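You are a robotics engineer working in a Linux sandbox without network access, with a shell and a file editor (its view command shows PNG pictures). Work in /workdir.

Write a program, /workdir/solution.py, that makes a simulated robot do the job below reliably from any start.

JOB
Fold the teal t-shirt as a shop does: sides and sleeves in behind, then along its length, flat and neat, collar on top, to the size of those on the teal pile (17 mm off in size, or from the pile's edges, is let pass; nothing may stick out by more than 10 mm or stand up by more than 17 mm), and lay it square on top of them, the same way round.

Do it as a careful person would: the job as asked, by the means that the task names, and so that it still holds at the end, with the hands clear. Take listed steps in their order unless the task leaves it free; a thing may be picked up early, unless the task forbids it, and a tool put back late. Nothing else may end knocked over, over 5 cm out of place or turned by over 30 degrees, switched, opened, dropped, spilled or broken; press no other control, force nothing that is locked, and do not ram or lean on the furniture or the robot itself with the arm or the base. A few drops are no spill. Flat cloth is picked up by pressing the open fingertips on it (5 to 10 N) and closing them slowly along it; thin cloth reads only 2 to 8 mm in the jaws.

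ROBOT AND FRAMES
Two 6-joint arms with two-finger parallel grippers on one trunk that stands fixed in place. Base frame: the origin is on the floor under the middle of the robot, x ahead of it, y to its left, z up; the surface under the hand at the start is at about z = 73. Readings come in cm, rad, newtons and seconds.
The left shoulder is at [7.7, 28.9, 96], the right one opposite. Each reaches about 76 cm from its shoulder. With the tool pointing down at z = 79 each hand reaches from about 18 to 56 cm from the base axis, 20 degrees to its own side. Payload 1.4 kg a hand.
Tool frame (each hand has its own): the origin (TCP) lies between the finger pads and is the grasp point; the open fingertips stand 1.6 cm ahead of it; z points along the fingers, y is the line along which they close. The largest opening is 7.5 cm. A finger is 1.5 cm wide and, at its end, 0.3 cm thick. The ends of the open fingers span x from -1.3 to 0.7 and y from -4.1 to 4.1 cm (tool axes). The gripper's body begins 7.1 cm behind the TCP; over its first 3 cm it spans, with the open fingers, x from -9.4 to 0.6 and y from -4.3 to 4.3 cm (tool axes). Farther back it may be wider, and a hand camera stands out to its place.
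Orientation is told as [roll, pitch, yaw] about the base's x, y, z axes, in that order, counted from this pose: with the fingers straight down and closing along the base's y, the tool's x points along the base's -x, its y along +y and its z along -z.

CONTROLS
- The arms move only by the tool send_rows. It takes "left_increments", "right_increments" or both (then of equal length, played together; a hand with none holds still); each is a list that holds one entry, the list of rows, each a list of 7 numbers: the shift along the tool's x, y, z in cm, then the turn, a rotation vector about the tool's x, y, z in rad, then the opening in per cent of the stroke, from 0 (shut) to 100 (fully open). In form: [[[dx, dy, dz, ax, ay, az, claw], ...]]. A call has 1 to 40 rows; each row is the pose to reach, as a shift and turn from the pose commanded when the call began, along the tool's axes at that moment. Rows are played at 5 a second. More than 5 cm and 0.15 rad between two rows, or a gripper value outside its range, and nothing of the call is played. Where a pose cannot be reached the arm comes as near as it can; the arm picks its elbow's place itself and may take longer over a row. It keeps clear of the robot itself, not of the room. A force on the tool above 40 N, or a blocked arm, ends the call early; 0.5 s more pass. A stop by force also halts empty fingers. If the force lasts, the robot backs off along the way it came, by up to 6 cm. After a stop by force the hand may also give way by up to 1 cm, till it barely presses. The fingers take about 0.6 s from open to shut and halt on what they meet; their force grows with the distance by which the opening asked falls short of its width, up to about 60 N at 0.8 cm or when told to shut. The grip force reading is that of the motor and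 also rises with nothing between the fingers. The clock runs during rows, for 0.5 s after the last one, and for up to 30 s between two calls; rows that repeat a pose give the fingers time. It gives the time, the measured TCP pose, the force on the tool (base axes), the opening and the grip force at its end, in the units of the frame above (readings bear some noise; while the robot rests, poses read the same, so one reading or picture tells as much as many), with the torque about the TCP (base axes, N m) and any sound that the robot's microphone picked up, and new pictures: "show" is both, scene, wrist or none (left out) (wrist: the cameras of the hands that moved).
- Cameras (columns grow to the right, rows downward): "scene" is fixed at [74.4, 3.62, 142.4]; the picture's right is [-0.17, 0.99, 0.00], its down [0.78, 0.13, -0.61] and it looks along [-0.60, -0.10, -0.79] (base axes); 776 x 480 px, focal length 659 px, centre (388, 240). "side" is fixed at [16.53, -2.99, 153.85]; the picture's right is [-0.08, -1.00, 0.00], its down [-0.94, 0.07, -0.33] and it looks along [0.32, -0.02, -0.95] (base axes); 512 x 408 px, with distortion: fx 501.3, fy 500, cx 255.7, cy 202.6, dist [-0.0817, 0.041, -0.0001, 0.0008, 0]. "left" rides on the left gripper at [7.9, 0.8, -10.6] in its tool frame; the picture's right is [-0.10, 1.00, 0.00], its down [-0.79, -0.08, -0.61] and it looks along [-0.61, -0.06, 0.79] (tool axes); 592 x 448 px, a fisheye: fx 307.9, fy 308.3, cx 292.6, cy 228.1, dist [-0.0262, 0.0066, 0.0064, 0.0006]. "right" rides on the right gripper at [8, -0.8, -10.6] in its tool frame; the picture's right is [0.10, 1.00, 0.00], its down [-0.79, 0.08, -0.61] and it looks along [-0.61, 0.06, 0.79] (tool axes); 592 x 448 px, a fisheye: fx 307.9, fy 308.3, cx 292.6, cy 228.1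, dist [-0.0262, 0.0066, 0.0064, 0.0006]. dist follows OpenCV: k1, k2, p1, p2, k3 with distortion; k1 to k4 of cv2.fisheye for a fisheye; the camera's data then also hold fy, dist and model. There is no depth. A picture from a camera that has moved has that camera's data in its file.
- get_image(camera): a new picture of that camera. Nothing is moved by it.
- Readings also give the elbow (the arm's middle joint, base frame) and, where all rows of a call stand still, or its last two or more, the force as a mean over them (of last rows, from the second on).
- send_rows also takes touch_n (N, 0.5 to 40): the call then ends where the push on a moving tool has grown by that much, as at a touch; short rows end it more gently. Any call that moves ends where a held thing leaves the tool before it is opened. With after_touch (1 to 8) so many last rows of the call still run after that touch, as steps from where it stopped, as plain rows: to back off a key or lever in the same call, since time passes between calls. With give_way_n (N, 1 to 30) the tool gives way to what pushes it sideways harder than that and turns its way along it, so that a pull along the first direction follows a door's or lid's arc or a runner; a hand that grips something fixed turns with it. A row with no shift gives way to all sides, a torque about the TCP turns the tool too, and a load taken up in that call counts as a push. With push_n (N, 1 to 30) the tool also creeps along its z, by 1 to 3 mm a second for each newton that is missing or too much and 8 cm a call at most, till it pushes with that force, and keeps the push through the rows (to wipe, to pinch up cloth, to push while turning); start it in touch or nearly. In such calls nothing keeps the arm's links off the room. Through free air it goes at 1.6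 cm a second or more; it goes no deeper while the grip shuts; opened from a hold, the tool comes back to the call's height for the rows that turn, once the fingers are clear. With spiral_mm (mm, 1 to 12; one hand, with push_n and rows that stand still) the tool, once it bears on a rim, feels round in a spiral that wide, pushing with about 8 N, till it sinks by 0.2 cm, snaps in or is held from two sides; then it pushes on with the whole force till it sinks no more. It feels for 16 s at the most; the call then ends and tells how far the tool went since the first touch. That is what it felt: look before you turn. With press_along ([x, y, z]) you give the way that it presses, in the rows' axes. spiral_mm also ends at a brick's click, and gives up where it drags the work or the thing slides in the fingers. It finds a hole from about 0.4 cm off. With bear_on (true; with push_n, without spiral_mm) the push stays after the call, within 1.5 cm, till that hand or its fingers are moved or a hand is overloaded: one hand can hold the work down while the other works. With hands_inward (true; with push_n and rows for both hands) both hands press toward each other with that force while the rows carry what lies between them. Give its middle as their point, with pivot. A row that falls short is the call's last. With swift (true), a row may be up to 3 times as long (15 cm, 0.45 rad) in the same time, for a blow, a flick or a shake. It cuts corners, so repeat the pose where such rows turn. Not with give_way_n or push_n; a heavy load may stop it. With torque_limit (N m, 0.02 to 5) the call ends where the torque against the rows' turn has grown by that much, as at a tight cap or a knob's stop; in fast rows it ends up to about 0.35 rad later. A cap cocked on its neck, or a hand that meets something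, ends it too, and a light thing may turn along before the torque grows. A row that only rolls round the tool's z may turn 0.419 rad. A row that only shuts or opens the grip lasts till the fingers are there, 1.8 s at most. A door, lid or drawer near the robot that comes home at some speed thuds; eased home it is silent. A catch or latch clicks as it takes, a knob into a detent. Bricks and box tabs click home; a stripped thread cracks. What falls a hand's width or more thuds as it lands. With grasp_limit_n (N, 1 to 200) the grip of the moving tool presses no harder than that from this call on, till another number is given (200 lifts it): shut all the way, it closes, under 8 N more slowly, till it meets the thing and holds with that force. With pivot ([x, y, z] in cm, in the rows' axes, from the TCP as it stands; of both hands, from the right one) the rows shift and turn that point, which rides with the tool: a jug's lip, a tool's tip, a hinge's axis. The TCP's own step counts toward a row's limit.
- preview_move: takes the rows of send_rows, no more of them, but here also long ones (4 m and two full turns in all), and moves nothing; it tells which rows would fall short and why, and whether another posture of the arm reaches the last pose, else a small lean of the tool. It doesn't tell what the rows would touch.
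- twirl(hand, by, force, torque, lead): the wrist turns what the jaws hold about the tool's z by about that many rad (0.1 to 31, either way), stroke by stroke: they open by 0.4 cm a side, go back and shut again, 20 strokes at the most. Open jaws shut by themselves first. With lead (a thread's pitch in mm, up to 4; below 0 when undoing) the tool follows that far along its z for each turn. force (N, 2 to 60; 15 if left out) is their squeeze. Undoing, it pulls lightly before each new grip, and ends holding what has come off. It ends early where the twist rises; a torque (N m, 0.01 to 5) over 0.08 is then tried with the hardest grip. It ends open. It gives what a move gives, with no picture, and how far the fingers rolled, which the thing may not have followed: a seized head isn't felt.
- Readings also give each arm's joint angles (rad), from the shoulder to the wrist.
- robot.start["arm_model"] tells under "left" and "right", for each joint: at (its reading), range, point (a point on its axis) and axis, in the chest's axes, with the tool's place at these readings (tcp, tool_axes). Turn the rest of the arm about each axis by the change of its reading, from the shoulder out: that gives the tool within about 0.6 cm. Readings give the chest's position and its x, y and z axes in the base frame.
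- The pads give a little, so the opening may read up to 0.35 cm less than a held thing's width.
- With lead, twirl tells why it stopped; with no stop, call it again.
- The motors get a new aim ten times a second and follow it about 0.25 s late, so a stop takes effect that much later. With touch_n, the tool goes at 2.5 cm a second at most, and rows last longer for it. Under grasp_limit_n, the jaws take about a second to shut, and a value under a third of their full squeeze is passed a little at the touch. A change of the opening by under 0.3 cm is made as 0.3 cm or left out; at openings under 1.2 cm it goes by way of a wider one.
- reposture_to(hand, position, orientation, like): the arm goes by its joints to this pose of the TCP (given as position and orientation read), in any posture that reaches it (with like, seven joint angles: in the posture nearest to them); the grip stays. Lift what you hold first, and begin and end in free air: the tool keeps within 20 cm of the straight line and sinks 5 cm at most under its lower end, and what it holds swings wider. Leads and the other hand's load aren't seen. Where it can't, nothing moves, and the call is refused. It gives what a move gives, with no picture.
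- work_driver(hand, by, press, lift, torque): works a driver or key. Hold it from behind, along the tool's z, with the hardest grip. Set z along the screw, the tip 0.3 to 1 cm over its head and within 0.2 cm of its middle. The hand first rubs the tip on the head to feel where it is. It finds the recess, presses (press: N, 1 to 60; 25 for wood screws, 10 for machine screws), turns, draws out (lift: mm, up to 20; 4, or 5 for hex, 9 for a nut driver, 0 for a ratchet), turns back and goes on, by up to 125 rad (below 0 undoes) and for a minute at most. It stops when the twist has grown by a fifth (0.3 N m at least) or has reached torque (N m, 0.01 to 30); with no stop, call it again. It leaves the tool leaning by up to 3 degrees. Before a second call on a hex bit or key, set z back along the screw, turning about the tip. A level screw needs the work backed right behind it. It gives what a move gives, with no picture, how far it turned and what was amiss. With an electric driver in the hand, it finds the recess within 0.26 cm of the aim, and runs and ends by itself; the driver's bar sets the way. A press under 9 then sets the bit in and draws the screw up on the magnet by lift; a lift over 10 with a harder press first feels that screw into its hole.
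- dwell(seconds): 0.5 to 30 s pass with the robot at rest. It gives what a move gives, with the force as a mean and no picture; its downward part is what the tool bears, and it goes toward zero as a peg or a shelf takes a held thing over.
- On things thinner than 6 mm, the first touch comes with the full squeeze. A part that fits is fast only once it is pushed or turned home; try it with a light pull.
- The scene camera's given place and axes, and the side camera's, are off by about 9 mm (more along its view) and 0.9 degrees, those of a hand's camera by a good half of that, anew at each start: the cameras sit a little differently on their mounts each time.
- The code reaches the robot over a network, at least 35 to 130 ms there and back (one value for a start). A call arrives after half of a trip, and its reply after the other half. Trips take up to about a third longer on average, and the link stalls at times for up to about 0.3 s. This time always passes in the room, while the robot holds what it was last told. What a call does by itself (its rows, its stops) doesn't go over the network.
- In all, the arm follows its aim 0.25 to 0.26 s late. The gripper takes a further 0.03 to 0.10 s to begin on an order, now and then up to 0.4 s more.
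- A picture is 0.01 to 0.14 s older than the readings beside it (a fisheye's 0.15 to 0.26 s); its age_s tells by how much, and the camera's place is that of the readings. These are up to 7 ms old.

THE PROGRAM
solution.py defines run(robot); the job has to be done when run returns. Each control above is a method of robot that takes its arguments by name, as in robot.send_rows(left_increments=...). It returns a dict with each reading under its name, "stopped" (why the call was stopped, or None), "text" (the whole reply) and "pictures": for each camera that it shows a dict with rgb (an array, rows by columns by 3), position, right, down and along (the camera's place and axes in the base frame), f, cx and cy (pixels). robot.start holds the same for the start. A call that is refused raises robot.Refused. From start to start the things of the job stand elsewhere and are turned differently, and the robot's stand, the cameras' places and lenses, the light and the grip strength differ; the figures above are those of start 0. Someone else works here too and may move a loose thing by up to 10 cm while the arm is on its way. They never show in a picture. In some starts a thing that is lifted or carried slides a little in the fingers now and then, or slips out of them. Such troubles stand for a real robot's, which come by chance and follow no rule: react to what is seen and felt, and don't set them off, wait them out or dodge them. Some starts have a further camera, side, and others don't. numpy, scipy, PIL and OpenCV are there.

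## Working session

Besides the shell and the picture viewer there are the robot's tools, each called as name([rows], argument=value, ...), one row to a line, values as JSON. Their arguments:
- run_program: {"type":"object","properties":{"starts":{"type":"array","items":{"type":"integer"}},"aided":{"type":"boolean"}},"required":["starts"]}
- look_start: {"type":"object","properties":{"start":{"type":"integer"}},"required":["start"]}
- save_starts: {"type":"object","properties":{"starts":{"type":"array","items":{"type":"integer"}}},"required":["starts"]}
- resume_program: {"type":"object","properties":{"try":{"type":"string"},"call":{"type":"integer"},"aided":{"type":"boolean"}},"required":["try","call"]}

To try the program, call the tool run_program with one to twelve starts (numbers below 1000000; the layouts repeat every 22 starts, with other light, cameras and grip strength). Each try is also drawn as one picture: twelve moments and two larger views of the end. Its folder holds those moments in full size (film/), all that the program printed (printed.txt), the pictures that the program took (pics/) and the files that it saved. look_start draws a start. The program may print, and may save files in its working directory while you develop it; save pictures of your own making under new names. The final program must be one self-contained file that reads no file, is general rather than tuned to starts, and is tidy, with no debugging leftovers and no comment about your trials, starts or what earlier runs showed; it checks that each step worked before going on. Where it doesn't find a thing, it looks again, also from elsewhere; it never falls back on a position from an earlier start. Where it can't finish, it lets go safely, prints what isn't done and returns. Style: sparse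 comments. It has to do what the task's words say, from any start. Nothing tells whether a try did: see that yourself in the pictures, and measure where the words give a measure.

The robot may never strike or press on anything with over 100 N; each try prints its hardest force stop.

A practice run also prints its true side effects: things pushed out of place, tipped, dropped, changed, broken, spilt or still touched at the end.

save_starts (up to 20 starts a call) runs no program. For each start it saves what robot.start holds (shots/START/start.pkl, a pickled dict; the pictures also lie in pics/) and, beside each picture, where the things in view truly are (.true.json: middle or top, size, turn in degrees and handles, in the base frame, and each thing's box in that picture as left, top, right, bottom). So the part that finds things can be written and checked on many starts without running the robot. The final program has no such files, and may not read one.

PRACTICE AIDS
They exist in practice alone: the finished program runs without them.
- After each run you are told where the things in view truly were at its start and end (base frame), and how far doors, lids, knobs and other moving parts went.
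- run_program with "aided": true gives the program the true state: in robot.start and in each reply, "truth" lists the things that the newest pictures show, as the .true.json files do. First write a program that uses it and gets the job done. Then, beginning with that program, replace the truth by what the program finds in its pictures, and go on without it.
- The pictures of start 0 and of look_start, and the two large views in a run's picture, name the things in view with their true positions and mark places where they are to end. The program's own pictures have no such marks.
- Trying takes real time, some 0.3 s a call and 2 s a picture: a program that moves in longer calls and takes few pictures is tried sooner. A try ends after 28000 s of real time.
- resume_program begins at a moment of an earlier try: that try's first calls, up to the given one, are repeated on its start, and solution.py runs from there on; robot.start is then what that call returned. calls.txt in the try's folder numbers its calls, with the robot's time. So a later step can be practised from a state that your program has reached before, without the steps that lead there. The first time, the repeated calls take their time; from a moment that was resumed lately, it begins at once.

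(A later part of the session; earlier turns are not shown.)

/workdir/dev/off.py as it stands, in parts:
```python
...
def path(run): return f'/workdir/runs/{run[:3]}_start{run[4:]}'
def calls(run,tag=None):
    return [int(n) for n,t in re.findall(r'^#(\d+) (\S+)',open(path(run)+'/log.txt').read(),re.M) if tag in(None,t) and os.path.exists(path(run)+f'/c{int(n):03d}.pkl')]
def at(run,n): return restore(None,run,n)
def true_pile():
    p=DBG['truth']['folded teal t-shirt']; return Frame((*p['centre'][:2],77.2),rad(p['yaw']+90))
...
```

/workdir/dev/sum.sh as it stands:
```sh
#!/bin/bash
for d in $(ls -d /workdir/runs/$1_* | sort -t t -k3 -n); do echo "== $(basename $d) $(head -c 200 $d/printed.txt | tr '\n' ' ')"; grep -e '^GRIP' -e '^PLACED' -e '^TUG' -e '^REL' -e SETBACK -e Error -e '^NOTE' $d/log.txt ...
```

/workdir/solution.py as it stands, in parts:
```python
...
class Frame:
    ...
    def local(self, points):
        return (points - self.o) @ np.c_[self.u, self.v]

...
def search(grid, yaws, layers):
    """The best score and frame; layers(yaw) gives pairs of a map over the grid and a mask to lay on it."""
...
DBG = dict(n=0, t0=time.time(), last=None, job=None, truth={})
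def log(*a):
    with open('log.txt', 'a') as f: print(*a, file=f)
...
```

View /workdir/dev/m.png

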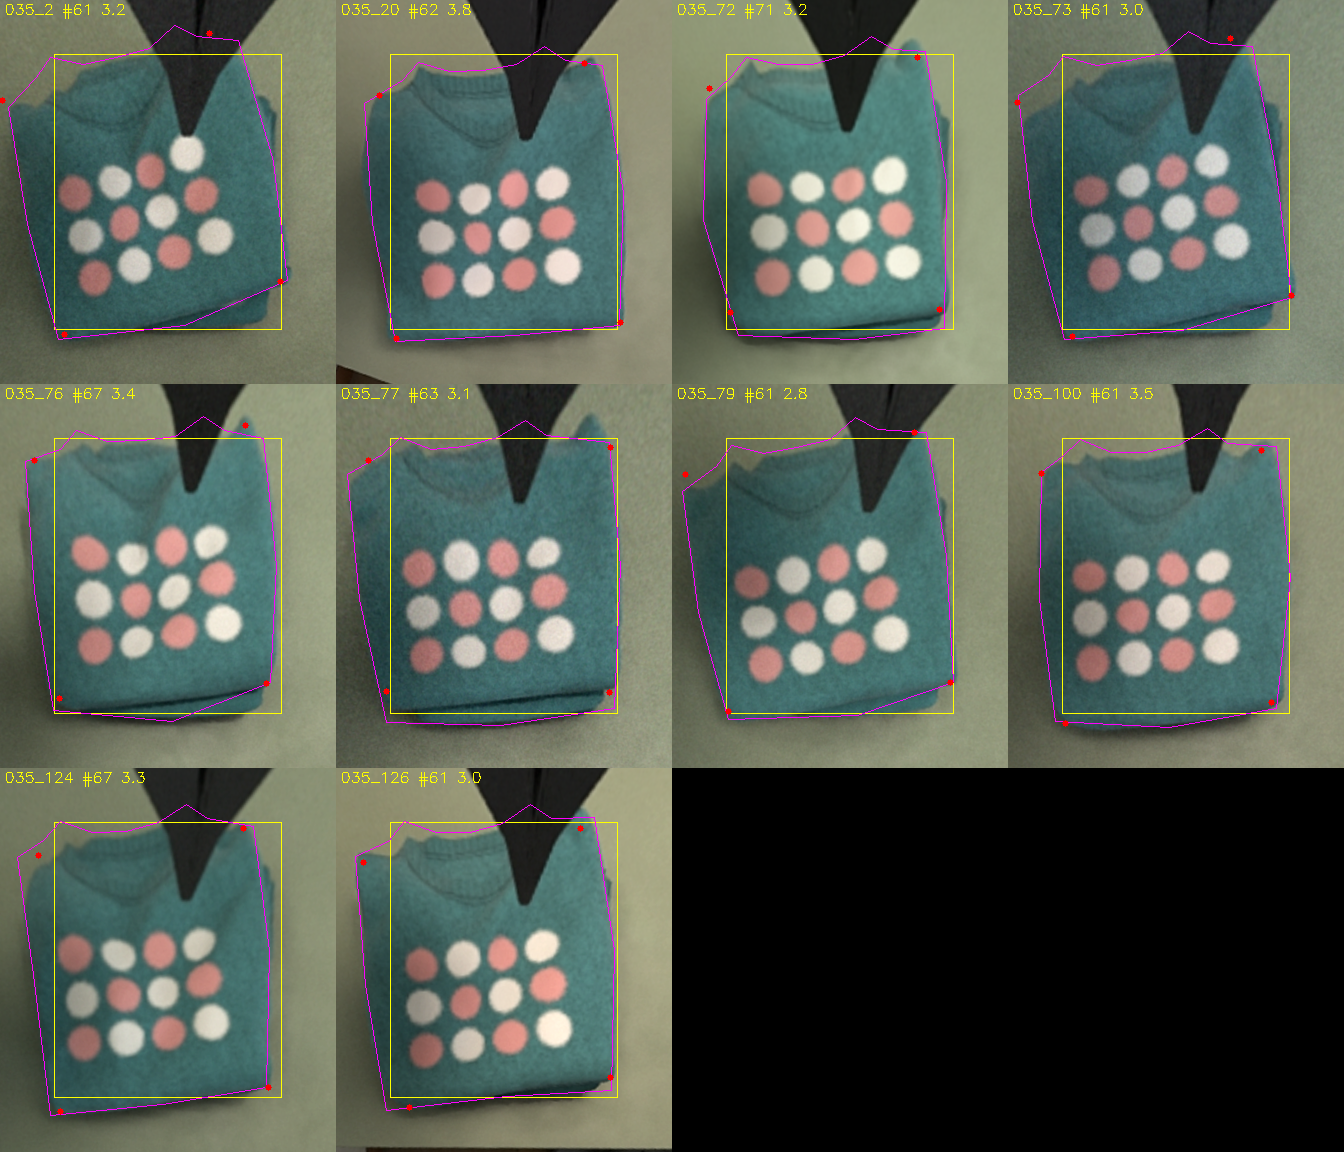

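```bash
cd /workdir && cat dev/off.py; bash dev/sum.sh 034 | cut -c1-200 | head -70; grep -n "def tow" -A32 dev/c_job_034.py
```

```text
import sys,os,pickle,re,glob; sys.path[:0]=['/workdir','/workdir/dev']
os.makedirs('/tmp/t10',exist_ok=True); os.chdir('/tmp/t10')
from solution import *
import solution as SOL
SOL.log=lambda *a: None
def runs(prefix):
    return [prefix[:3]+'_'+d.split('start')[1] for d in sorted(glob.glob(f'/workdir/runs/{prefix[:3]}_start{prefix[4:] or "*"}'),key=lambda d:int(d.split('start')[1]))]
def path(run): return f'/workdir/runs/{run[:3]}_start{run[4:]}'
def calls(run,tag=None):
    return [int(n) for n,t in re.findall(r'^#(\d+) (\S+)',open(path(run)+'/log.txt').read(),re.M) if tag in(None,t) and os.path.exists(path(run)+f'/c{int(n):03d}.pkl')]
def at(run,n): return restore(None,run,n)
def true_pile():
    p=DBG['truth']['folded teal t-shirt']; return Frame((*p['centre'][:2],77.2),rad(p['yaw']+90))
def ortho(view,F,ur,vr,z=0,k=12):
    U,V=np.meshgrid(np.arange(ur[1],ur[0],-1/k),np.arange(vr[1],vr[0],-1/k),indexing='ij'); q=view.project(F(U,V,z)).astype(np.float32)
    im=cv2.remap(view.picture['rgb'],q[...,0],q[...,1],cv2.INTER_CUBIC)[...,::-1]
    return np.clip(im*(170/np.percentile(view.picture['rgb'],90)),0,255).astype(np.uint8).copy(), (lambda u,v:(int((vr[1]-v)*k),int((ur[1]-u)*k)))
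def sheet(ims,cols,name='m.png'):
    ims=list(ims)+[ims[0]*0]*(-len(ims)%cols); cv2.imwrite('/workdir/dev/'+name,np.vstack([np.hstack(ims[i:i+cols]) for i in range(0,len(ims),cols)]))
def heights(views,F,ur,vr,zs,k=6,win=4.):
    U,V=np.meshgrid(np.arange(ur[1],ur[0],-1/k),np.arange(vr[1],vr[0],-1/k),indexing='ij'); G=lambda a,s:cv2.GaussianBlur(a,(0,0),s)
    gs=[np.log(v.picture['rgb'].astype(np.float32).sum(2)+10) for v in views]; sc=[]
    for z in zs:
        o=[]
        for v,g in zip(views,gs):
            q=v.project(F(U,V,z)).astype(np.float32); a=cv2.remap(G(g,0.7),q[...,0],q[...,1],cv2.INTER_LINEAR); a=a-G(a,2.5); o.append(a/np.sqrt(G(a*a,2.5)+2e-5))
        sc.append(sum(G(o[i]*o[j],win) for i in range(len(o)) for j in range(i))/(len(o)*(len(o)-1)/2))
    sc=np.array(sc); from scipy.ndimage import gaussian_filter1d,median_filter
    sc=gaussian_filter1d(sc,1,axis=0); return median_filter(np.array(zs)[sc.argmax(0)],5),sc.max(0)
def colour(Z,C,lo=0,hi=6):
    im=cv2.applyColorMap(np.clip((Z-lo)/(hi-lo)*255,0,255).astype(np.uint8),cv2.COLORMAP_TURBO); im[C<0.2]//=4; return im
== 034_start0 
GRIP [ 11.02 -27.01] -31.2 [-0.91  0.78  0.   -0.05]
PLACED tow [-0.51 -0.5 ] -3.3 | centre [-1.8, -1.1, 1.1] neck [9.9, -1.9, 0.1] top 3.2
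TUG R want [0.48 0.43 0.46] plan [ 0.06 -0.13] 1.2 move [ 0.2  -0.28]
== 034_start25 
GRIP [ 10.86 -27.2 ] -32.4 [-0.51  0.09  0.   -0.02]
PLACED tow [-0.87  0.24] -0.5 | centre [-2.0, -0.4, 1.2] neck [9.5, -0.4, 0.1] top 3.1
TUG r want [ 0.87 -0.24  0.06] plan [ 0.56 -0.21] 3.3 move [ 0.91 -0.28]
PLACED r [-0.46  0.14] 3.0 | centre [-1.5, -0.6, 1.2] neck [9.7, -0.2, 0.1] top 3.6
TUG L want [ 0.45 -0.08 -0.41] plan [0.11 0.23] -2.1 move [0.36 0.5 ]
== 034_start48 
GRIP [  9.39 -27.05] -34.2 [-1.25  0.17  0.   -0.04]
PLACED tow [-0.89 -1.14] -4.7 | centre [-1.4, -1.7, 1.0] neck [9.9, -1.8, 0.1] top 3.1
TUG l want [0.8  1.07 0.65] plan [0.13 0.93] -1.8 move [0.31 0.97]
PLACED l [-0.56 -0.45] -3.1 | centre [-1.4, -1.3, 1.0] neck [9.9, -1.3, 0.1] top 3.0
TUG R want [0.54 0.39 0.44] plan [ 0.07 -0.15] 1.4 move [ 0.23 -0.32]
== 034_start77 
SETBACK Setback('the folded shirt is not beside the pile')
SETBACK Setback('stopped in row 40 (left hand): the force on the tool passed its limit at 40 N (the readings are from after the stop); the commanded pose is now the measured one')
SETBACK Setback('stopped in row 7 (left hand): the force on the tool passed its limit at 40 N (the readings are from after the stop); the commanded pose is now the measured one')
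GRIP [  9.58 -27.58] -15.8 [0.1  1.71 0.   0.02]
PLACED tow [-1.66  0.01] -0.3 | centre [-1.7, -1.2, 1.1] neck [8.4, -2.3, 1.6] top 3.2
TUG r want [ 1.66 -0.01  0.05] plan [ 0.96 -0.35] 5.5 move [ 1.54 -0.47]
== 034_start100 
GRIP [ 11.03 -28.15] -29.7 [0. 0. 0. 0.]
PLACED tow [ 0.41 -0.06] 4.1 | centre [-1.9, -1.0, 1.3] neck [9.9, -2.1, 0.1] top 3.4
TUG R want [-0.4   0.21 -0.57] plan [-0.43  0.2 ] -3.9 move [-0.89  0.69]
PLACED R [ 0.06 -0.12] -0.2 | centre [-2.3, -0.9, 1.2] neck [9.2, -2.8, 0.1] top 3.5
TUG L want [-0.06  0.11  0.03] plan [-0.09  0.08] -0.0 move [-0.08  0.09]
== 034_start129 
GRIP [ 10.41 -27.2 ] -30.7 [-0.54 -0.03  0.   -0.13]
PLACED tow [-1.01  0.49] 4.4 | centre [-1.5, -0.6, 1.2] neck [9.0, 1.9, 0.1] top 4.0
TUG l want [ 0.98 -0.44 -0.61] plan [0.73 0.27] -4.3 move [1.18 0.36]
SETBACK Setback('the cloth is not in the fingers')
PLACED setback [-0.59  0.13] 4.3 | centre [-1.4, -0.8, 1.2] neck [9.0, 1.9, 0.2] top 3.3
TUG l want [ 0.58 -0.05 -0.59] plan [0.59 0.21] -3.4 move [0.94 0.29]
PLACED l [ 0.04 -0.09] 1.8 | centre [-1.4, -0.9, 1.2] neck [9.0, 1.8, 0.1] top 3.3
== 034_start149 
GRIP [ 10.86 -27.22] -30.5 [-1.18 -0.23  0.   -0.04]
PLACED tow [-0.21 -0.91] -3.0 | centre [-1.7, -1.4, 1.2] neck [10.5, -1.2, 0.1] top 3.1
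TUG l want [0.17 0.83 0.42] plan [-0.15  0.76] -0.1 move [-0.15  0.76]
PLACED l [-0.09  0.21] 0.8 | centre [-1.8, -1.1, 1.2] neck [10.3, -0.3, 0.1] top 3.3
TUG R want [ 0.09 -0.19 -0.11] plan [-0.03 -0.07] 0.2 move [-0.01 -0.1 ]
== 034_start175 
GRIP [ 10.49 -27.06] -30.4 [-1.35 -0.16  0.   -0.03]
PLACED tow [-0.78 -1.48] -5.5 | centre [-1.7, -1.8, 1.0] neck [10.4, -1.9, 0.5] top 3.0
TUG l want [0.64 1.38 0.77] plan [-0.05  1.23] -1.1 move [0.06 1.25]
PLACED l [-0.21 -0.76] -3.4 | centre [-1.6, -1.7, 1.0] neck [10.4, -1.5, 0.3] top 3.1
TUG L want [0.17 0.67 0.48] plan [-0.24  0.24] -0.1 move [-0.23  0.25]
== 034_start184 
GRIP [ 10.38 -27.84] -34.2 [-1.06  0.16  0.   -0.09]
PLACED tow [-1.47 -0.11] -5.2 | centre [-2.4, -1.5, 1.2] neck [9.1, -2.0, 1.4] top 3.4
TUG r want [1.46 0.09 0.72] plan [ 1.13 -0.41] 6.5 move [ 1.81 -0.56]
PLACED r [-0.38 -0.57] 0.6 | centre [-1.8, -1.8, 1.3] neck [9.7, -1.7, 1.6] top 3.3
TUG L want [ 0.39  0.59 -0.08] plan [0.13 0.32] -2.8 move [0.46 0.66]
PLACED L [-0.65 -0.61] -2.0 | centre [-1.9, -1.8, 1.3] neck [9.6, -1.8, 1.5] top 3.5
== 034_start207 
GRIP [ 11.05 -27.14] -27.7 [-0.2   0.81  0.   -0.05]
PLACED tow [-0.81 -0.56] -3.4 | centre [-2.7, -0.7, 1.2] neck [9.1, -2.0, 0.1] top 3.7
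TUG r want [0.78 0.5  0.47] plan [ 0.55 -0.2 ] 3.2 move [ 0.88 -0.27]
PLACED r [-0.49 -0.36] -1.1 | centre [-2.5, -0.7, 1.2] neck [9.2, -2.0, 0.1] top 3.8
TUG L want [0.48 0.33 0.16] plan [0.06 0.12] -1.1 move [0.19 0.27]
== 034_start235 
GRIP [  9.32 -27.08] -32.6 [-0.98  0.56  0.   -0.08]
PLACED tow [-2.18 -1.46] -7.6 | centre [-2.6, -1.5, 1.2] neck [9.0, -3.0, 0.1] top 3.5
TUG r want [1.98 1.51 1.05] plan [ 1.28 -0.47] 7.4 move [ 2.06 -0.63]
PLACED r [-1.26 -1.74] -3.3 | centre [-2.2, -1.8, 1.2] neck [9.2, -2.7, 0.1] top 3.5
TUG l want [1.16 1.71 0.47] plan [0.4  1.55] -3.9 move [0.81 1.63]
PLACED l [-0.74 -0.66] -3.6 | centre [-2.0, -1.2, 1.1] neck [9.5, -1.8, 0.1] top 3.5
== 034_start247 
336:    def tow(self, packet):
337-        """Draw the folded shirt onto the pile by the left end of its crease, where both halves join.
338-
339-        It trails like a cart, so the way curves till it has swung square.
340-        """
341-        arm, P, S, high = self.hands['left'], self.pile, packet.middle(), TUNE['high']
342-        angle, bite, roll = rad(TUNE['angle']), TUNE['bite'], TUNE['roll']
343-        pin = Frame(packet.frame(*packet.corners[1]), S.yaw + angle).at(2.2 * np.cos(2 * angle), -bite)
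344-        start, end = P.local(pin.o), S.local(pin.at(0, 0.5).o) + [-TUNE['lead'], 0.3 * TUNE['lead']]
345-        keys = [(*start, 2.5 - PILE_HEIGHT, np.degrees(S.yaw - P.yaw), 14), (7, -9, high - 2, -41, roll),
346-                (5, 0.5, high, -37, roll), (0, end[1] - 2, high - 0.5, -22, roll),
347-                (end[0] + 3.5, end[1] - 0.5, 3.4, -8, roll / 3), (*end, 1.7, 0, 0)]
348-
349-        def step(u, v, z, turn, roll, lean):
350-            return Step(P(u, v, z), P.at(0, 0, 0, angle + rad(turn)).rolled(-lean, roll), 0.)
351-
352-        lean = max(arm.least(P(*key[:3]), lambda t: step(*key, t).R, -6, 36) for key in keys)
353-        self.scoop(pin, 1, lean, bite + 1, TUNE['rise'])
354-        arm.errors = self.pile_errors
355-        path = [step(*key, lean) for key in curve(keys, 30)]
356-        done = 0
357-        for n in TUNE['chunks']:
358-            self.hands.play({'left': path[done:n], 'right': [self.hands['right'].goal]}, holding=['left'], look=True)
359-            done = n
360-        if path[done:]:
361-            self.hands.play({'left': path[done:]}, holding=['left'])
362-        self.let_go(P.at(0, 0, 0, angle).v, TUNE['iron'] * (P.v if angle < 1 else -P.u))
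363-
364-    def placed(self):
365-        """The frame at the middle of the shirt on the pile, told by its print."""
366-        self.hands['left'].errors = self.overview_errors
367-        view, = self.hover(self.pile, [OVERVIEW])
368-        top = self.top(view, self.pile)
```

```bash
cd /workdir && for d in runs/034_* runs/035_*; do echo -n "$(basename $d) "; grep '^REL' $d/log.txt | head -1 | cut -c5-; echo; done | grep . ; ls runs/035_start76/film runs/035_start76/pics | head -50
```

```text
034_start0 centre [-1.8, -1.1, 1.1] corners [[-11.1, 9.5, 1.4], [-11.9, -9.9, 0.1], [8.9, -11.0, 1.9], [8.7, 8.8, 1.2]] neck [9.9, -1.9, 0.1] hem [[6.6, 1.4, 0.8], [6.5, -4.8, 0.9]] top 3.2
034_start100 centre [-1.9, -1.0, 1.3] corners [[9.4, 7.7, 1.0], [-10.4, 9.1, 1.3], [-12.3, -7.7, 1.6], [8.3, -11.0, 1.2]] neck [9.9, -2.1, 0.1] hem [[6.6, 0.0, 1.2], [5.6, -3.5, 1.2]] top 3.4
034_start129 centre [-1.5, -0.6, 1.2] corners [[6.5, 10.2, 0.4], [-12.3, 7.6, 1.9], [-9.6, -10.3, 1.1], [10.5, -9.0, 2.3]] neck [9.0, 1.9, 0.1] hem [[7.5, 1.4, 0.9], [7.1, -0.8, 1.3]] top 4.0
034_start149 centre [-1.7, -1.4, 1.2] corners [[-10.9, 8.5, 1.0], [-11.9, -9.8, 2.1], [9.4, -10.3, 1.0], [9.5, 7.6, 0.1]] neck [10.5, -1.2, 0.1] hem [[6.1, -0.5, 1.0], [5.6, -4.6, 0.9]] top 3.1
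034_start175 centre [-1.7, -1.8, 1.0] corners [[-11.1, 8.0, 0.9], [-11.7, -10.8, 1.2], [9.0, -11.8, 0.7], [9.6, 7.4, 0.8]] neck [10.4, -1.9, 0.5] hem [[6.2, -1.0, 0.9], [6.2, -7.3, 0.9]] top 3.0
034_start184 centre [-2.4, -1.5, 1.2] corners [[8.3, 7.1, 0.5], [-10.4, 8.5, 2.4], [-13.0, -8.6, 1.3], [8.2, -10.7, 0.6]] neck [9.1, -2.0, 1.4] hem [[6.2, -1.5, 1.5], [4.1, -5.1, 0.8]] top 3.4
034_start207 centre [-2.7, -0.7, 1.2] corners [[7.3, 8.8, 0.5], [-11.5, 8.6, 0.5], [-12.2, -9.9, 2.0], [8.3, -11.0, 2.0]] neck [9.1, -2.0, 0.1] hem [[5.9, 0.9, 0.9], [5.7, -4.3, 1.4]] top 3.7
034_start235 centre [-2.6, -1.5, 1.2] corners [[7.8, 7.9, 0.9], [-11.8, 7.8, 1.1], [-12.6, -9.7, 0.2], [7.8, -11.9, 1.7]] neck [9.0, -3.0, 0.1] hem [[5.4, -1.5, 1.3], [5.6, -5.4, 1.6]] top 3.5
034_start247 centre [-2.0, -1.1, 1.2] corners [[-11.7, 7.6, 1.4], [-12.0, -9.5, 2.7], [8.7, -10.8, 1.4], [9.1, 6.7, 0.2]] neck [10.1, -1.3, 0.1] hem [[5.7, -0.5, 0.9], [5.6, -4.2, 0.9]] top 3.3
034_start25 centre [-2.0, -0.4, 1.2] corners [[8.2, 8.6, 0.0], [-11.5, 8.3, 1.6], [-11.8, -9.1, 1.3], [8.6, -10.2, 2.2]] neck [9.5, -0.4, 0.1] hem [[7.2, 1.3, 0.9], [6.3, -3.2, 0.8]] top 3.1
034_start48 centre [-1.4, -1.7, 1.0] corners [[8.8, 7.8, 1.2], [-10.4, 8.2, 1.7], [-11.7, -10.2, 0.2], [8.8, -12.0, 1.8]] neck [9.9, -1.8, 0.1] hem [[7.3, -0.7, 0.8], [7.1, -6.3, 0.9]] top 3.1
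034_start77 centre [-1.7, -1.2, 1.1] corners [[7.2, 9.1, 1.2], [-10.6, 9.2, 1.8], [-10.6, -10.2, -0.2], [8.7, -10.7, -0.4]] neck [8.4, -2.3, 1.6] hem [[7.9, 0.1, 0.6], [8.3, -4.5, 0.9]] top 3.2
035_start100 centre [-2.0, 1.3, 1.1] corners [[8.5, 11.2, 0.7], [-12.3, 9.2, 1.5], [-10.6, -8.0, 2.1], [10.5, -7.1, 1.5]] neck [10.1, 3.0, 0.1] hem [[5.6, 3.7, 0.9], [5.7, -1.1, 0.7]] top 3.5
035_start124 centre [-1.8, 1.6, 1.2] corners [[8.7, 10.8, -0.7], [-12.6, 8.9, 0.7], [-10.6, -8.4, 0.5], [10.9, -6.3, 0.9]] neck [10.6, 3.7, 0.1] hem [[5.6, 4.7, 0.9], [5.9, 0.5, 0.8]] top 3.3
035_start126 centre [-1.3, 1.1, 1.2] corners [[8.1, 11.7, 1.4], [-12.3, 7.9, 0.7], [-9.8, -8.9, 0.6], [11.0, -6.4, 2.2]] neck [10.5, 2.9, 0.1] hem [[6.3, 2.5, 0.8], [7.4, -0.1, 0.8]] top 3.0
035_start128 
035_start2 centre [-0.2, 1.6, 1.1] corners [[7.6, 13.8, -0.5], [-11.9, 8.6, 1.9], [-7.5, -9.4, 2.2], [13.2, -3.4, 1.8]] neck [11.3, 5.8, -0.1] hem [[7.2, 5.1, 0.9], [8.0, -0.1, 1.1]] top 3.2
035_start20 centre [-1.9, 0.7, 1.3] corners [[8.0, 10.4, 0.9], [-12.2, 9.0, 1.8], [-10.8, -9.7, 1.3], [10.7, -6.7, 2.0]] neck [10.2, 1.9, 0.1] hem [[6.0, 3.4, 0.9], [6.6, -2.6, 0.6]] top 3.8
035_start45 
035_start72 centre [-0.8, 1.3, 1.1] corners [[8.6, 10.8, -0.4], [-10.1, 9.1, 1.7], [-9.8, -8.3, 0.3], [11.2, -6.4, 1.7]] neck [10.8, 2.1, 0.1] hem [[8.0, 2.6, 1.2], [8.8, -0.9, 0.8]] top 3.2
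035_start73 centre [-0.5, 1.7, 1.0] corners [[7.5, 13.2, -1.1], [-12.0, 8.6, 2.1], [-8.6, -9.6, 1.3], [12.8, -4.6, 1.7]] neck [11.5, 3.9, 0.0] hem [[6.6, 5.6, 0.8], [8.5, -1.3, 0.9]] top 3.0
035_start76 centre [-0.0, 1.0, 1.3] corners [[9.6, 11.1, 0.8], [-10.2, 9.0, 1.4], [-8.9, -8.2, 1.3], [12.6, -6.5, 1.7]] neck [11.8, 2.0, -0.1] hem [[7.9, 3.7, 0.9], [8.0, -1.3, 1.1]] top 3.4
035_start77 centre [0.3, 0.5, 1.1] corners [[9.6, 11.3, 0.2], [-9.6, 9.8, 0.8], [-9.7, -8.8, 0.8], [10.7, -8.8, 2.0]] neck [11.5, 1.0, -0.1] hem [[9.6, 4.0, 0.9], [8.5, -2.6, 0.9]] top 3.1
035_start79 centre [-0.1, 1.4, 1.0] corners [[8.5, 12.9, 0.0], [-11.3, 9.3, 1.4], [-8.9, -9.2, 1.1], [12.0, -6.2, 1.9]] neck [11.1, 4.0, 0.1] hem [[7.6, 5.7, 1.3], [8.7, -2.4, 0.8]] top 2.8
runs/035_start76/film:
00_0s.png
01_21s.png
02_35s.png
03_58s.png
04_77s.png
05_97s.png
06_112s.png
07_131s.png
08_158s.png
09_185s.png
10_207s.png
11_241s.png

runs/035_start76/pics:
000_left.json
000_left.png
000_right.json
000_right.png
000_scene.json
000_scene.png
000_side.json
000_side.png
001_left.json
001_left.png
002_left.json
002_left.png
002_right.json
002_right.png
006_left.json
006_left.png
006_right.json
006_right.png
011_left.json
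011_left.png
011_right.json
011_right.png
015_left.json
015_left.png
015_right.json
015_right.png
017_left.json
017_left.png
017_right.json
017_right.png
028_left.json
028_left.png
028_right.json
028_right.png
030_left.json
```

View /workdir/runs/035_start76/film.png

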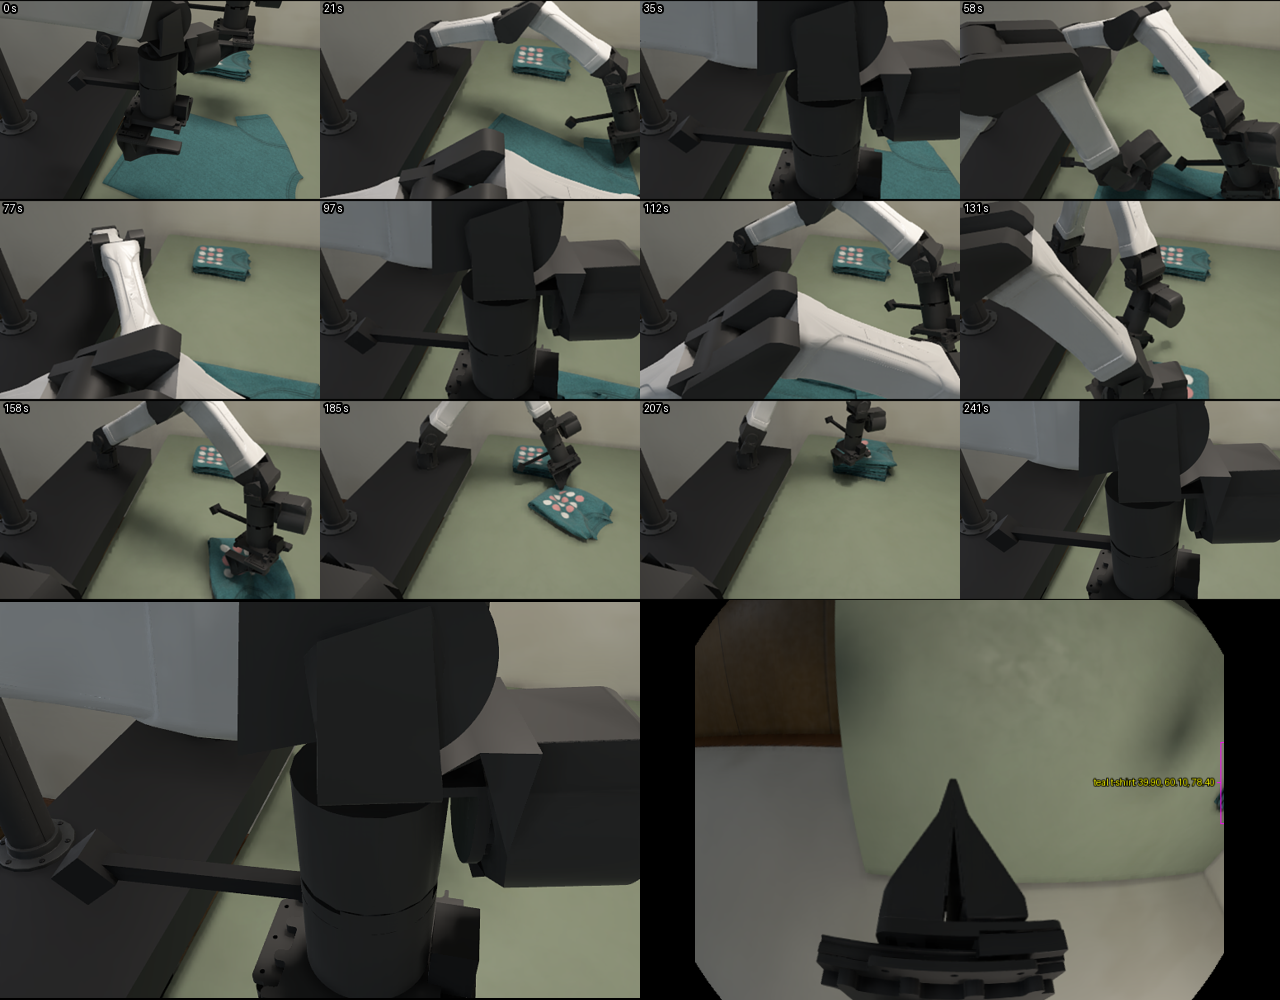

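```bash
cd /workdir && cat > dev/t38.py <<'E'
exec(open('/workdir/dev/off.py').read())
import ast
NOM=np.array([(-11.2,8.8),(-11.2,-8.8),(8.9,-9.2),(8.9,9.2)])
def rigid(c,neck=None):
    c=np.array(c)[:,:2]; m=c.mean(0); d=c-m
    best=None
    a=np.arctan2(d[:,1],d[:,0]); o=np.argsort(a)  # -135,-45,45,135
    d=d[o]; n=np.array([(-10,-9),(10,-9),(10,9),(-10,9.)])
    th=np.arctan2((n[:,0]*d[:,1]-n[:,1]*d[:,0]).sum(),(n*d).sum())
    side=np.degrees(np.arctan2((d[1]+d[2]-d[0]-d[3])[1],(d[1]+d[2]-d[0]-d[3])[0])); e=d[2]+d[3]-d[0]-d[1]; end=np.degrees(np.arctan2(-e[0],e[1]))
    return m,np.degrees(th),side,end,c[o]
for run in sum((runs(r) for r in sys.argv[1].split(',')),[]):
    T=open(path(run)+'/log.txt').read(); tw=[int(n) for n in re.findall(r'^#(\d+) (?:tow|draw)',T,re.M)]
    if not tw: continue
    hs=calls(run,'hover'); b=[n for n in hs if n<tw[0]][-1]; a=[n for n in hs if n>tw[0]]
    if not a: continue
    J=at(run,b); Q=true_pile(); t=DBG['truth']['teal t-shirt']; m0,th0,s0,e0,c0=rigid(Q.local(np.array(t['corners'])))
    J=at(run,a[0]); Q1=true_pile(); t=DBG['truth']['teal t-shirt']; m,th,s,e,c=rigid(Q.local(np.array(t['corners'])))
    w=re.search(r'^WAY 1 (.*)',T,re.M); tune=re.search(r'^TUNE.*',T,re.M)
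    print(run,'before',m0.round(1),'%.0f(%.0f %.0f)'%(th0,s0,e0),'after',m.round(1),'yaw %.1f (side %.1f end %.1f)'%(th,s,e),'corner',c[3].round(1),'pile',Q.local(Q1.o).round(1),'%.1f'%np.degrees(Q1.yaw-Q.yaw),'P',Q.o[:2].round(0),round(np.degrees(Q.yaw)%360), 'bulge %.1f'%(ast.literal_eval(w.group(1))[3][0]/0.3) if w else '')
E
python3 dev/t38.py 034,035; grep -n "TUNE" runs/034_start0/solution.py | head -20
```

```text
034_0 before [ 10.3 -26.4] -30(-30 -29) after [-1.4 -0.6] yaw -0.7 (side -1.4 end 0.0) corner [-11.3   9.4] pile [-0.   0.1] 1.0 P [44. 37.] 342 
034_25 before [  9.9 -25.8] -32(-32 -31) after [-1.6 -0.6] yaw -0.5 (side -1.0 end 0.1) corner [-11.5   8.3] pile [0. 0.] 0.0 P [32. 32.] 8 
034_48 before [  8.8 -26.7] -33(-34 -32) after [-1.1 -1.6] yaw -2.7 (side -3.3 end -2.0) corner [-10.4   8.2] pile [0. 0.] 0.0 P [40. 60.] 18 
034_77 before [  8.7 -26.3] -15(-16 -13) after [-1.4 -0.6] yaw 0.6 (side -0.8 end 2.2) corner [-10.7   9.2] pile [-0.1  0. ] 0.0 P [53. 46.] 15 
034_100 before [ 10.7 -26.8] -27(-27 -26) after [-1.3  0.4] yaw 1.1 (side 0.4 end 2.1) corner [-11.5   8.7] pile [-0.1  1. ] 7.0 P [51. 47.] 19 
034_129 before [  9.1 -27.4] -29(-31 -26) after [-1.3 -0.3] yaw 7.9 (side 5.8 end 10.2) corner [-12.4   7.7] pile [-0.1  0.1] 0.0 P [34. 49.] 31 
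034_149 before [ 10.  -26.3] -29(-29 -29) after [-1. -1.] yaw -1.8 (side -1.9 end -1.7) corner [-10.9   8.5] pile [0. 0.] 0.0 P [42. 56.] 339 
034_175 before [ 10.  -26.1] -28(-29 -27) after [-1.1 -1.7] yaw -2.0 (side -2.3 end -1.7) corner [-11.2   8.1] pile [-0.   0.1] 0.0 P [45. 47.] 339 
034_184 before [  9.7 -26. ] -32(-32 -32) after [-1.9 -0.8] yaw -3.8 (side -4.1 end -3.4) corner [-10.7   8.5] pile [-0.2  0.1] 1.0 P [39. 30.] 7 
034_207 before [  9.2 -27.7] -25(-27 -24) after [-2.  -0.9] yaw -0.5 (side -1.4 end 0.4) corner [-11.5   8.6] pile [0. 0.] 0.0 P [31. 45.] 5 
034_235 before [  8.8 -27.4] -30(-31 -29) after [-2.2 -1.5] yaw -2.2 (side -3.1 end -1.1) corner [-11.8   7.8] pile [0. 0.] 0.0 P [49. 42.] 9 
034_247 before [  9.1 -27.1] -27(-28 -26) after [-1.6 -1.3] yaw -2.1 (side -2.9 end -1.0) corner [-11.8   7.7] pile [-0.1  0.2] 0.0 P [47. 45.] 331 
035_2 before [ 10.5 -28. ] -34(-34 -33) after [0.3 2.5] yaw 16.6 (side 16.4 end 16.8) corner [-12.1   8.5] pile [-0.1  0.1] 1.0 P [36. 42.] 0 bulge 2.7
035_20 before [  9.8 -25.8] -27(-27 -27) after [-1.1  0.7] yaw 6.2 (side 5.9 end 6.5) corner [-12.2   9. ] pile [0. 0.] 0.0 P [38. 42.] 19 bulge 1.3
035_72 before [  6.9 -27.5] -38(-38 -39) after [-0.3  1.6] yaw 8.0 (side 8.1 end 7.8) corner [-10.8   8.8] pile [-0.3  0.3] 3.0 P [47. 41.] 12 bulge 4.0
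035_73 before [  5.1 -27.1] -33(-33 -32) after [-0.2  2. ] yaw 13.4 (side 13.3 end 13.7) corner [-12.1   8.7] pile [-0.1  0. ] 0.0 P [49. 40.] 18 bulge 3.3
035_76 before [ 10.4 -26.4] -35(-36 -34) after [0.6 1.5] yaw 7.0 (side 6.3 end 8.0) corner [-10.5   9. ] pile [-0.1  0.1] 1.0 P [41. 60.] 2 bulge 2.3
035_77 before [  4.7 -27.6] -33(-33 -33) after [-0.3  1.8] yaw 7.9 (side 8.1 end 7.6) corner [-11.1   9.7] pile [-0.5  1. ] 6.0 P [53. 46.] 15 bulge 3.0
035_79 before [  8.4 -26.3] -33(-33 -33) after [-0.3  2. ] yaw 12.1 (side 12.2 end 11.9) corner [-12.1   8.9] pile [-0.3  0.3] 3.0 P [44. 42.] 27 bulge 3.0
035_100 before [  5.2 -25.9] -31(-32 -29) after [-1.   1.5] yaw 4.8 (side 4.0 end 5.8) corner [-12.3   9.3] pile [-0.1  0.1] 0.0 P [51. 47.] 19 bulge 3.3
035_124 before [ 10.1 -24.5] -28(-28 -28) after [-0.9  1.3] yaw 7.0 (side 6.2 end 8.0) corner [-12.8   8.8] pile [-0.   0.1] 1.0 P [46. 40.] 353 bulge 2.3
035_126 before [  9.9 -28.3] -31(-32 -31) after [-0.8  1.2] yaw 8.7 (side 8.7 end 8.8) corner [-12.3   8. ] pile [0.  0.1] 0.0 P [34. 36.] 0 bulge 2.7
636:TUNE = dict(angle=45, bite=4., high=6., roll=30, rise=0.5, lead=0.7, iron=3., chunks=[])
969:        arm, P, S, high = self.hands['left'], self.pile, packet.middle(), TUNE['high']
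970:        angle, bite, roll = rad(TUNE['angle']), TUNE['bite'], TUNE['roll']
972:        start, end = P.local(pin.o), S.local(pin.at(0, 0.5).o) + [-TUNE['lead'], 0.3 * TUNE['lead']]
981:        self.scoop(pin, 1, lean, bite + 1, TUNE['rise'])
985:        for n in TUNE['chunks']:
990:        self.let_go(P.at(0, 0, 0, angle).v, TUNE['iron'] * (P.v if angle < 1 else -P.u))
1148:    J.let_go(side * K.v, TUNE['iron'] * side * F.v); return name
1157:    TUNE.update(zip(('angle', 'bite', 'high', 'roll'), VAR[START]), iron=[3., 1.][START // 22 % 2], chunks=[11, 20, 30]); log(TUNE)
```

```bash
cd /workdir && grep -h "^{'angle" runs/034_*/log.txt | cut -c1-90 | paste <(ls -d runs/034_*) -; grep -A3 -E '^#[0-9]+ (tow|scoop)' runs/034_start129/log.txt | cut -c1-200 | head -50; python3 dev/t38.py 033,032
```

```text
runs/034_start0	{'angle': 90, 'bite': 3.5, 'high': 6, 'roll': 30, 'rise': 0.5, 'lead': 0.7, 'iron': 3.0, '
runs/034_start100	{'angle': 90, 'bite': 3.5, 'high': 4.5, 'roll': 30, 'rise': 0.5, 'lead': 0.7, 'iron': 3.0,
runs/034_start129	{'angle': 0, 'bite': 4, 'high': 6, 'roll': 30, 'rise': 0.5, 'lead': 0.7, 'iron': 1.0, 'chu
runs/034_start149	{'angle': 45, 'bite': 4, 'high': 4.5, 'roll': 14, 'rise': 0.5, 'lead': 0.7, 'iron': 3.0, '
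runs/034_start175	{'angle': 45, 'bite': 4, 'high': 6, 'roll': 30, 'rise': 0.5, 'lead': 0.7, 'iron': 1.0, 'ch
runs/034_start184	{'angle': 45, 'bite': 5, 'high': 4.5, 'roll': 30, 'rise': 0.5, 'lead': 0.7, 'iron': 3.0, '
runs/034_start207	{'angle': 45, 'bite': 3.2, 'high': 6, 'roll': 30, 'rise': 0.5, 'lead': 0.7, 'iron': 1.0, '
runs/034_start235	{'angle': 45, 'bite': 3.2, 'high': 4.5, 'roll': 30, 'rise': 0.5, 'lead': 0.7, 'iron': 3.0,
runs/034_start247	{'angle': 45, 'bite': 4, 'high': 4.5, 'roll': 30, 'rise': 0.5, 'lead': 0.7, 'iron': 1.0, '
runs/034_start25	{'angle': 45, 'bite': 4, 'high': 6, 'roll': 14, 'rise': 0.5, 'lead': 0.7, 'iron': 1.0, 'ch
runs/034_start48	{'angle': 45, 'bite': 5, 'high': 4.5, 'roll': 14, 'rise': 0.5, 'lead': 0.7, 'iron': 3.0, '
runs/034_start77	{'angle': 45, 'bite': 5, 'high': 6, 'roll': 30, 'rise': 0.5, 'lead': 0.7, 'iron': 1.0, 'ch
#44 scoop t=147.2 real=1330  
    l [46.51 38.3  77.31] err [-1.12  0.23 -0.21] [0.3 2.2 0.3] F [1.6, 0.2, 1.5] w 5.02 g 0.0
#45 scoop t=149.8 real=1355  
    l [47.39 38.13 73.22] err [-0.23  0.05 -0.4 ] [ 0.3  0.  -0.2] F [1.5, 0.4, 8.1] w 5.02 g 0.2
#46 scoop t=152.9 real=1405  
    l [47.6  36.39 73.31] err [-0.02  0.32 -0.19] [ 0.6 -0.1  0.4] F [1.9, 2.1, 7.2] w 1.27 g 6.5
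#47 scoop t=154.4 real=1434  
    l [47.69 36.39 74.84] err [ 0.07  0.32 -0.26] [ 0.5 -0.1  0.4] F [1.5, 0.7, -4.6] w 0.65 g 24.8
    T [[63.9, 32.8, 73.9], [63.1, 31.1, 74.4], [58.4, 26.6, 74.0], [49.6, 35.2, 73.8]] [66.0, 31.9, 73.2] top 78.0
#48 tow t=157.3 real=1482  
    l [42.41 47.71 82.21] err [-0.04  0.25  0.01] [ 0.6 -0.1  0.2] F [-3.2, -3.5, -3.4] w 0.62 g 24.5
    r [34.12 -7.26 94.95] err [ 0.21  0.03 -0.05] [-0.4 -0.5  0.4] F [-1.3, 1.1, -3.0] w 7.51 g 0.1
    T [[56.4, 45.1, 74.0], [55.7, 43.3, 74.5], [50.9, 39.0, 74.0], [44.1, 46.4, 80.1]] [58.3, 44.6, 73.2] top 84.5
#49 tow t=159.7 real=1523  
    l [33.49 52.08 82.75] err [-0.3  -0.04 -0.17] [-0.3  0.5 -0.4] F [6.3, 7.8, -1.1] w 0.62 g 24.3
    r [34.13 -7.36 95.09] err [ 0.22 -0.07  0.09] [-0.2 -0.5 -0. ] F [4.4, 4.2, -0.8] w 7.51 g 0.1
    T [[48.9, 51.2, 74.3], [49.2, 49.6, 75.2], [45.9, 44.0, 77.3], [35.8, 51.3, 80.6]] [49.4, 51.8, 73.3] top 84.9
#50 tow t=162.4 real=1566  
    l [23.07 48.19 79.3 ] err [ 0.5  -0.38  0.4 ] [-0.8 -1.5 -0.9] F [4.0, 5.7, -0.5] w 0.62 g 23.7
    r [33.94 -7.43 95.05] err [ 0.03 -0.14  0.05] [-0.2 -0.2 -0.2] F [6.6, 4.6, 0.7] w 7.51 g 0.0
    T [[39.6, 54.3, 78.1], [40.5, 52.2, 78.5], [38.6, 45.8, 78.2], [25.8, 48.5, 77.9]] [40.6, 55.5, 77.4] top 82.4
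--
#53 scoop t=169.2 real=1602  
    l [24.78 53.09 80.93] err [-0.78 -0.6  -0.13] [-1.6  1.5  0.2] F [1.4, 1.0, 2.5] w 4.59 g 0.0
#54 scoop t=171.8 real=1633  
    l [25.51 53.68 78.22] err [-0.05 -0.02  1.07] [-0.2 -0.1 -0.1] F [0.8, 1.4, 15.7] w 4.59 g 0.1
#55 scoop t=174.9 real=1672  
    l [26.73 52.25 78.16] err [0.13 0.03 1.  ] [ 0.1 -0.6  0.2] F [2.9, 4.5, 9.2] w 0.0 g 1.2
#56 scoop t=175.9 real=1686  
    l [26.59 52.06 78.74] err [-0.01 -0.16 -0.01] [-0.1 -0.1  0.2] F [-1.3, 0.7, -3.2] w 0.0 g 0.0
    T [[39.6, 54.3, 78.1], [40.4, 52.2, 78.5], [38.6, 45.8, 78.2], [25.9, 48.4, 78.0]] [40.5, 55.6, 77.3] top 80.6
SETBACK Setback('the cloth is not in the fingers')
--
#59 scoop t=181.9 real=1712  
    l [25.4  52.85 81.01] err [-0.72 -0.76 -0.04] [-1.5  1.2  0.3] F [1.6, 0.1, 2.6] w 4.59 g 0.0
#60 scoop t=184.5 real=1732  
    l [25.99 53.51 78.03] err [-0.13 -0.09  0.88] [-0.3 -0.  -0.4] F [-1.0, -0.3, 15.7] w 4.62 g 0.6
#61 scoop t=187.5 real=1764  
    l [27.15 52.11 78.06] err [-0.01 -0.02  0.91] [ 0.2 -0.4 -0.1] F [1.4, 3.8, 8.3] w 0.27 g 9.8
#62 scoop t=188.5 real=1778  
    l [27.08 52.01 78.63] err [-0.07 -0.12 -0.12] [-0.2  0.1  0.2] F [-1.3, 1.2, -4.0] w 0.27 g 9.5
    T [[39.8, 54.3, 78.1], [40.5, 52.2, 78.5], [38.6, 45.7, 78.2], [26.3, 47.7, 78.1]] [40.5, 55.6, 77.4] top 80.6
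#63 tug t=190.2 real=1794  
```

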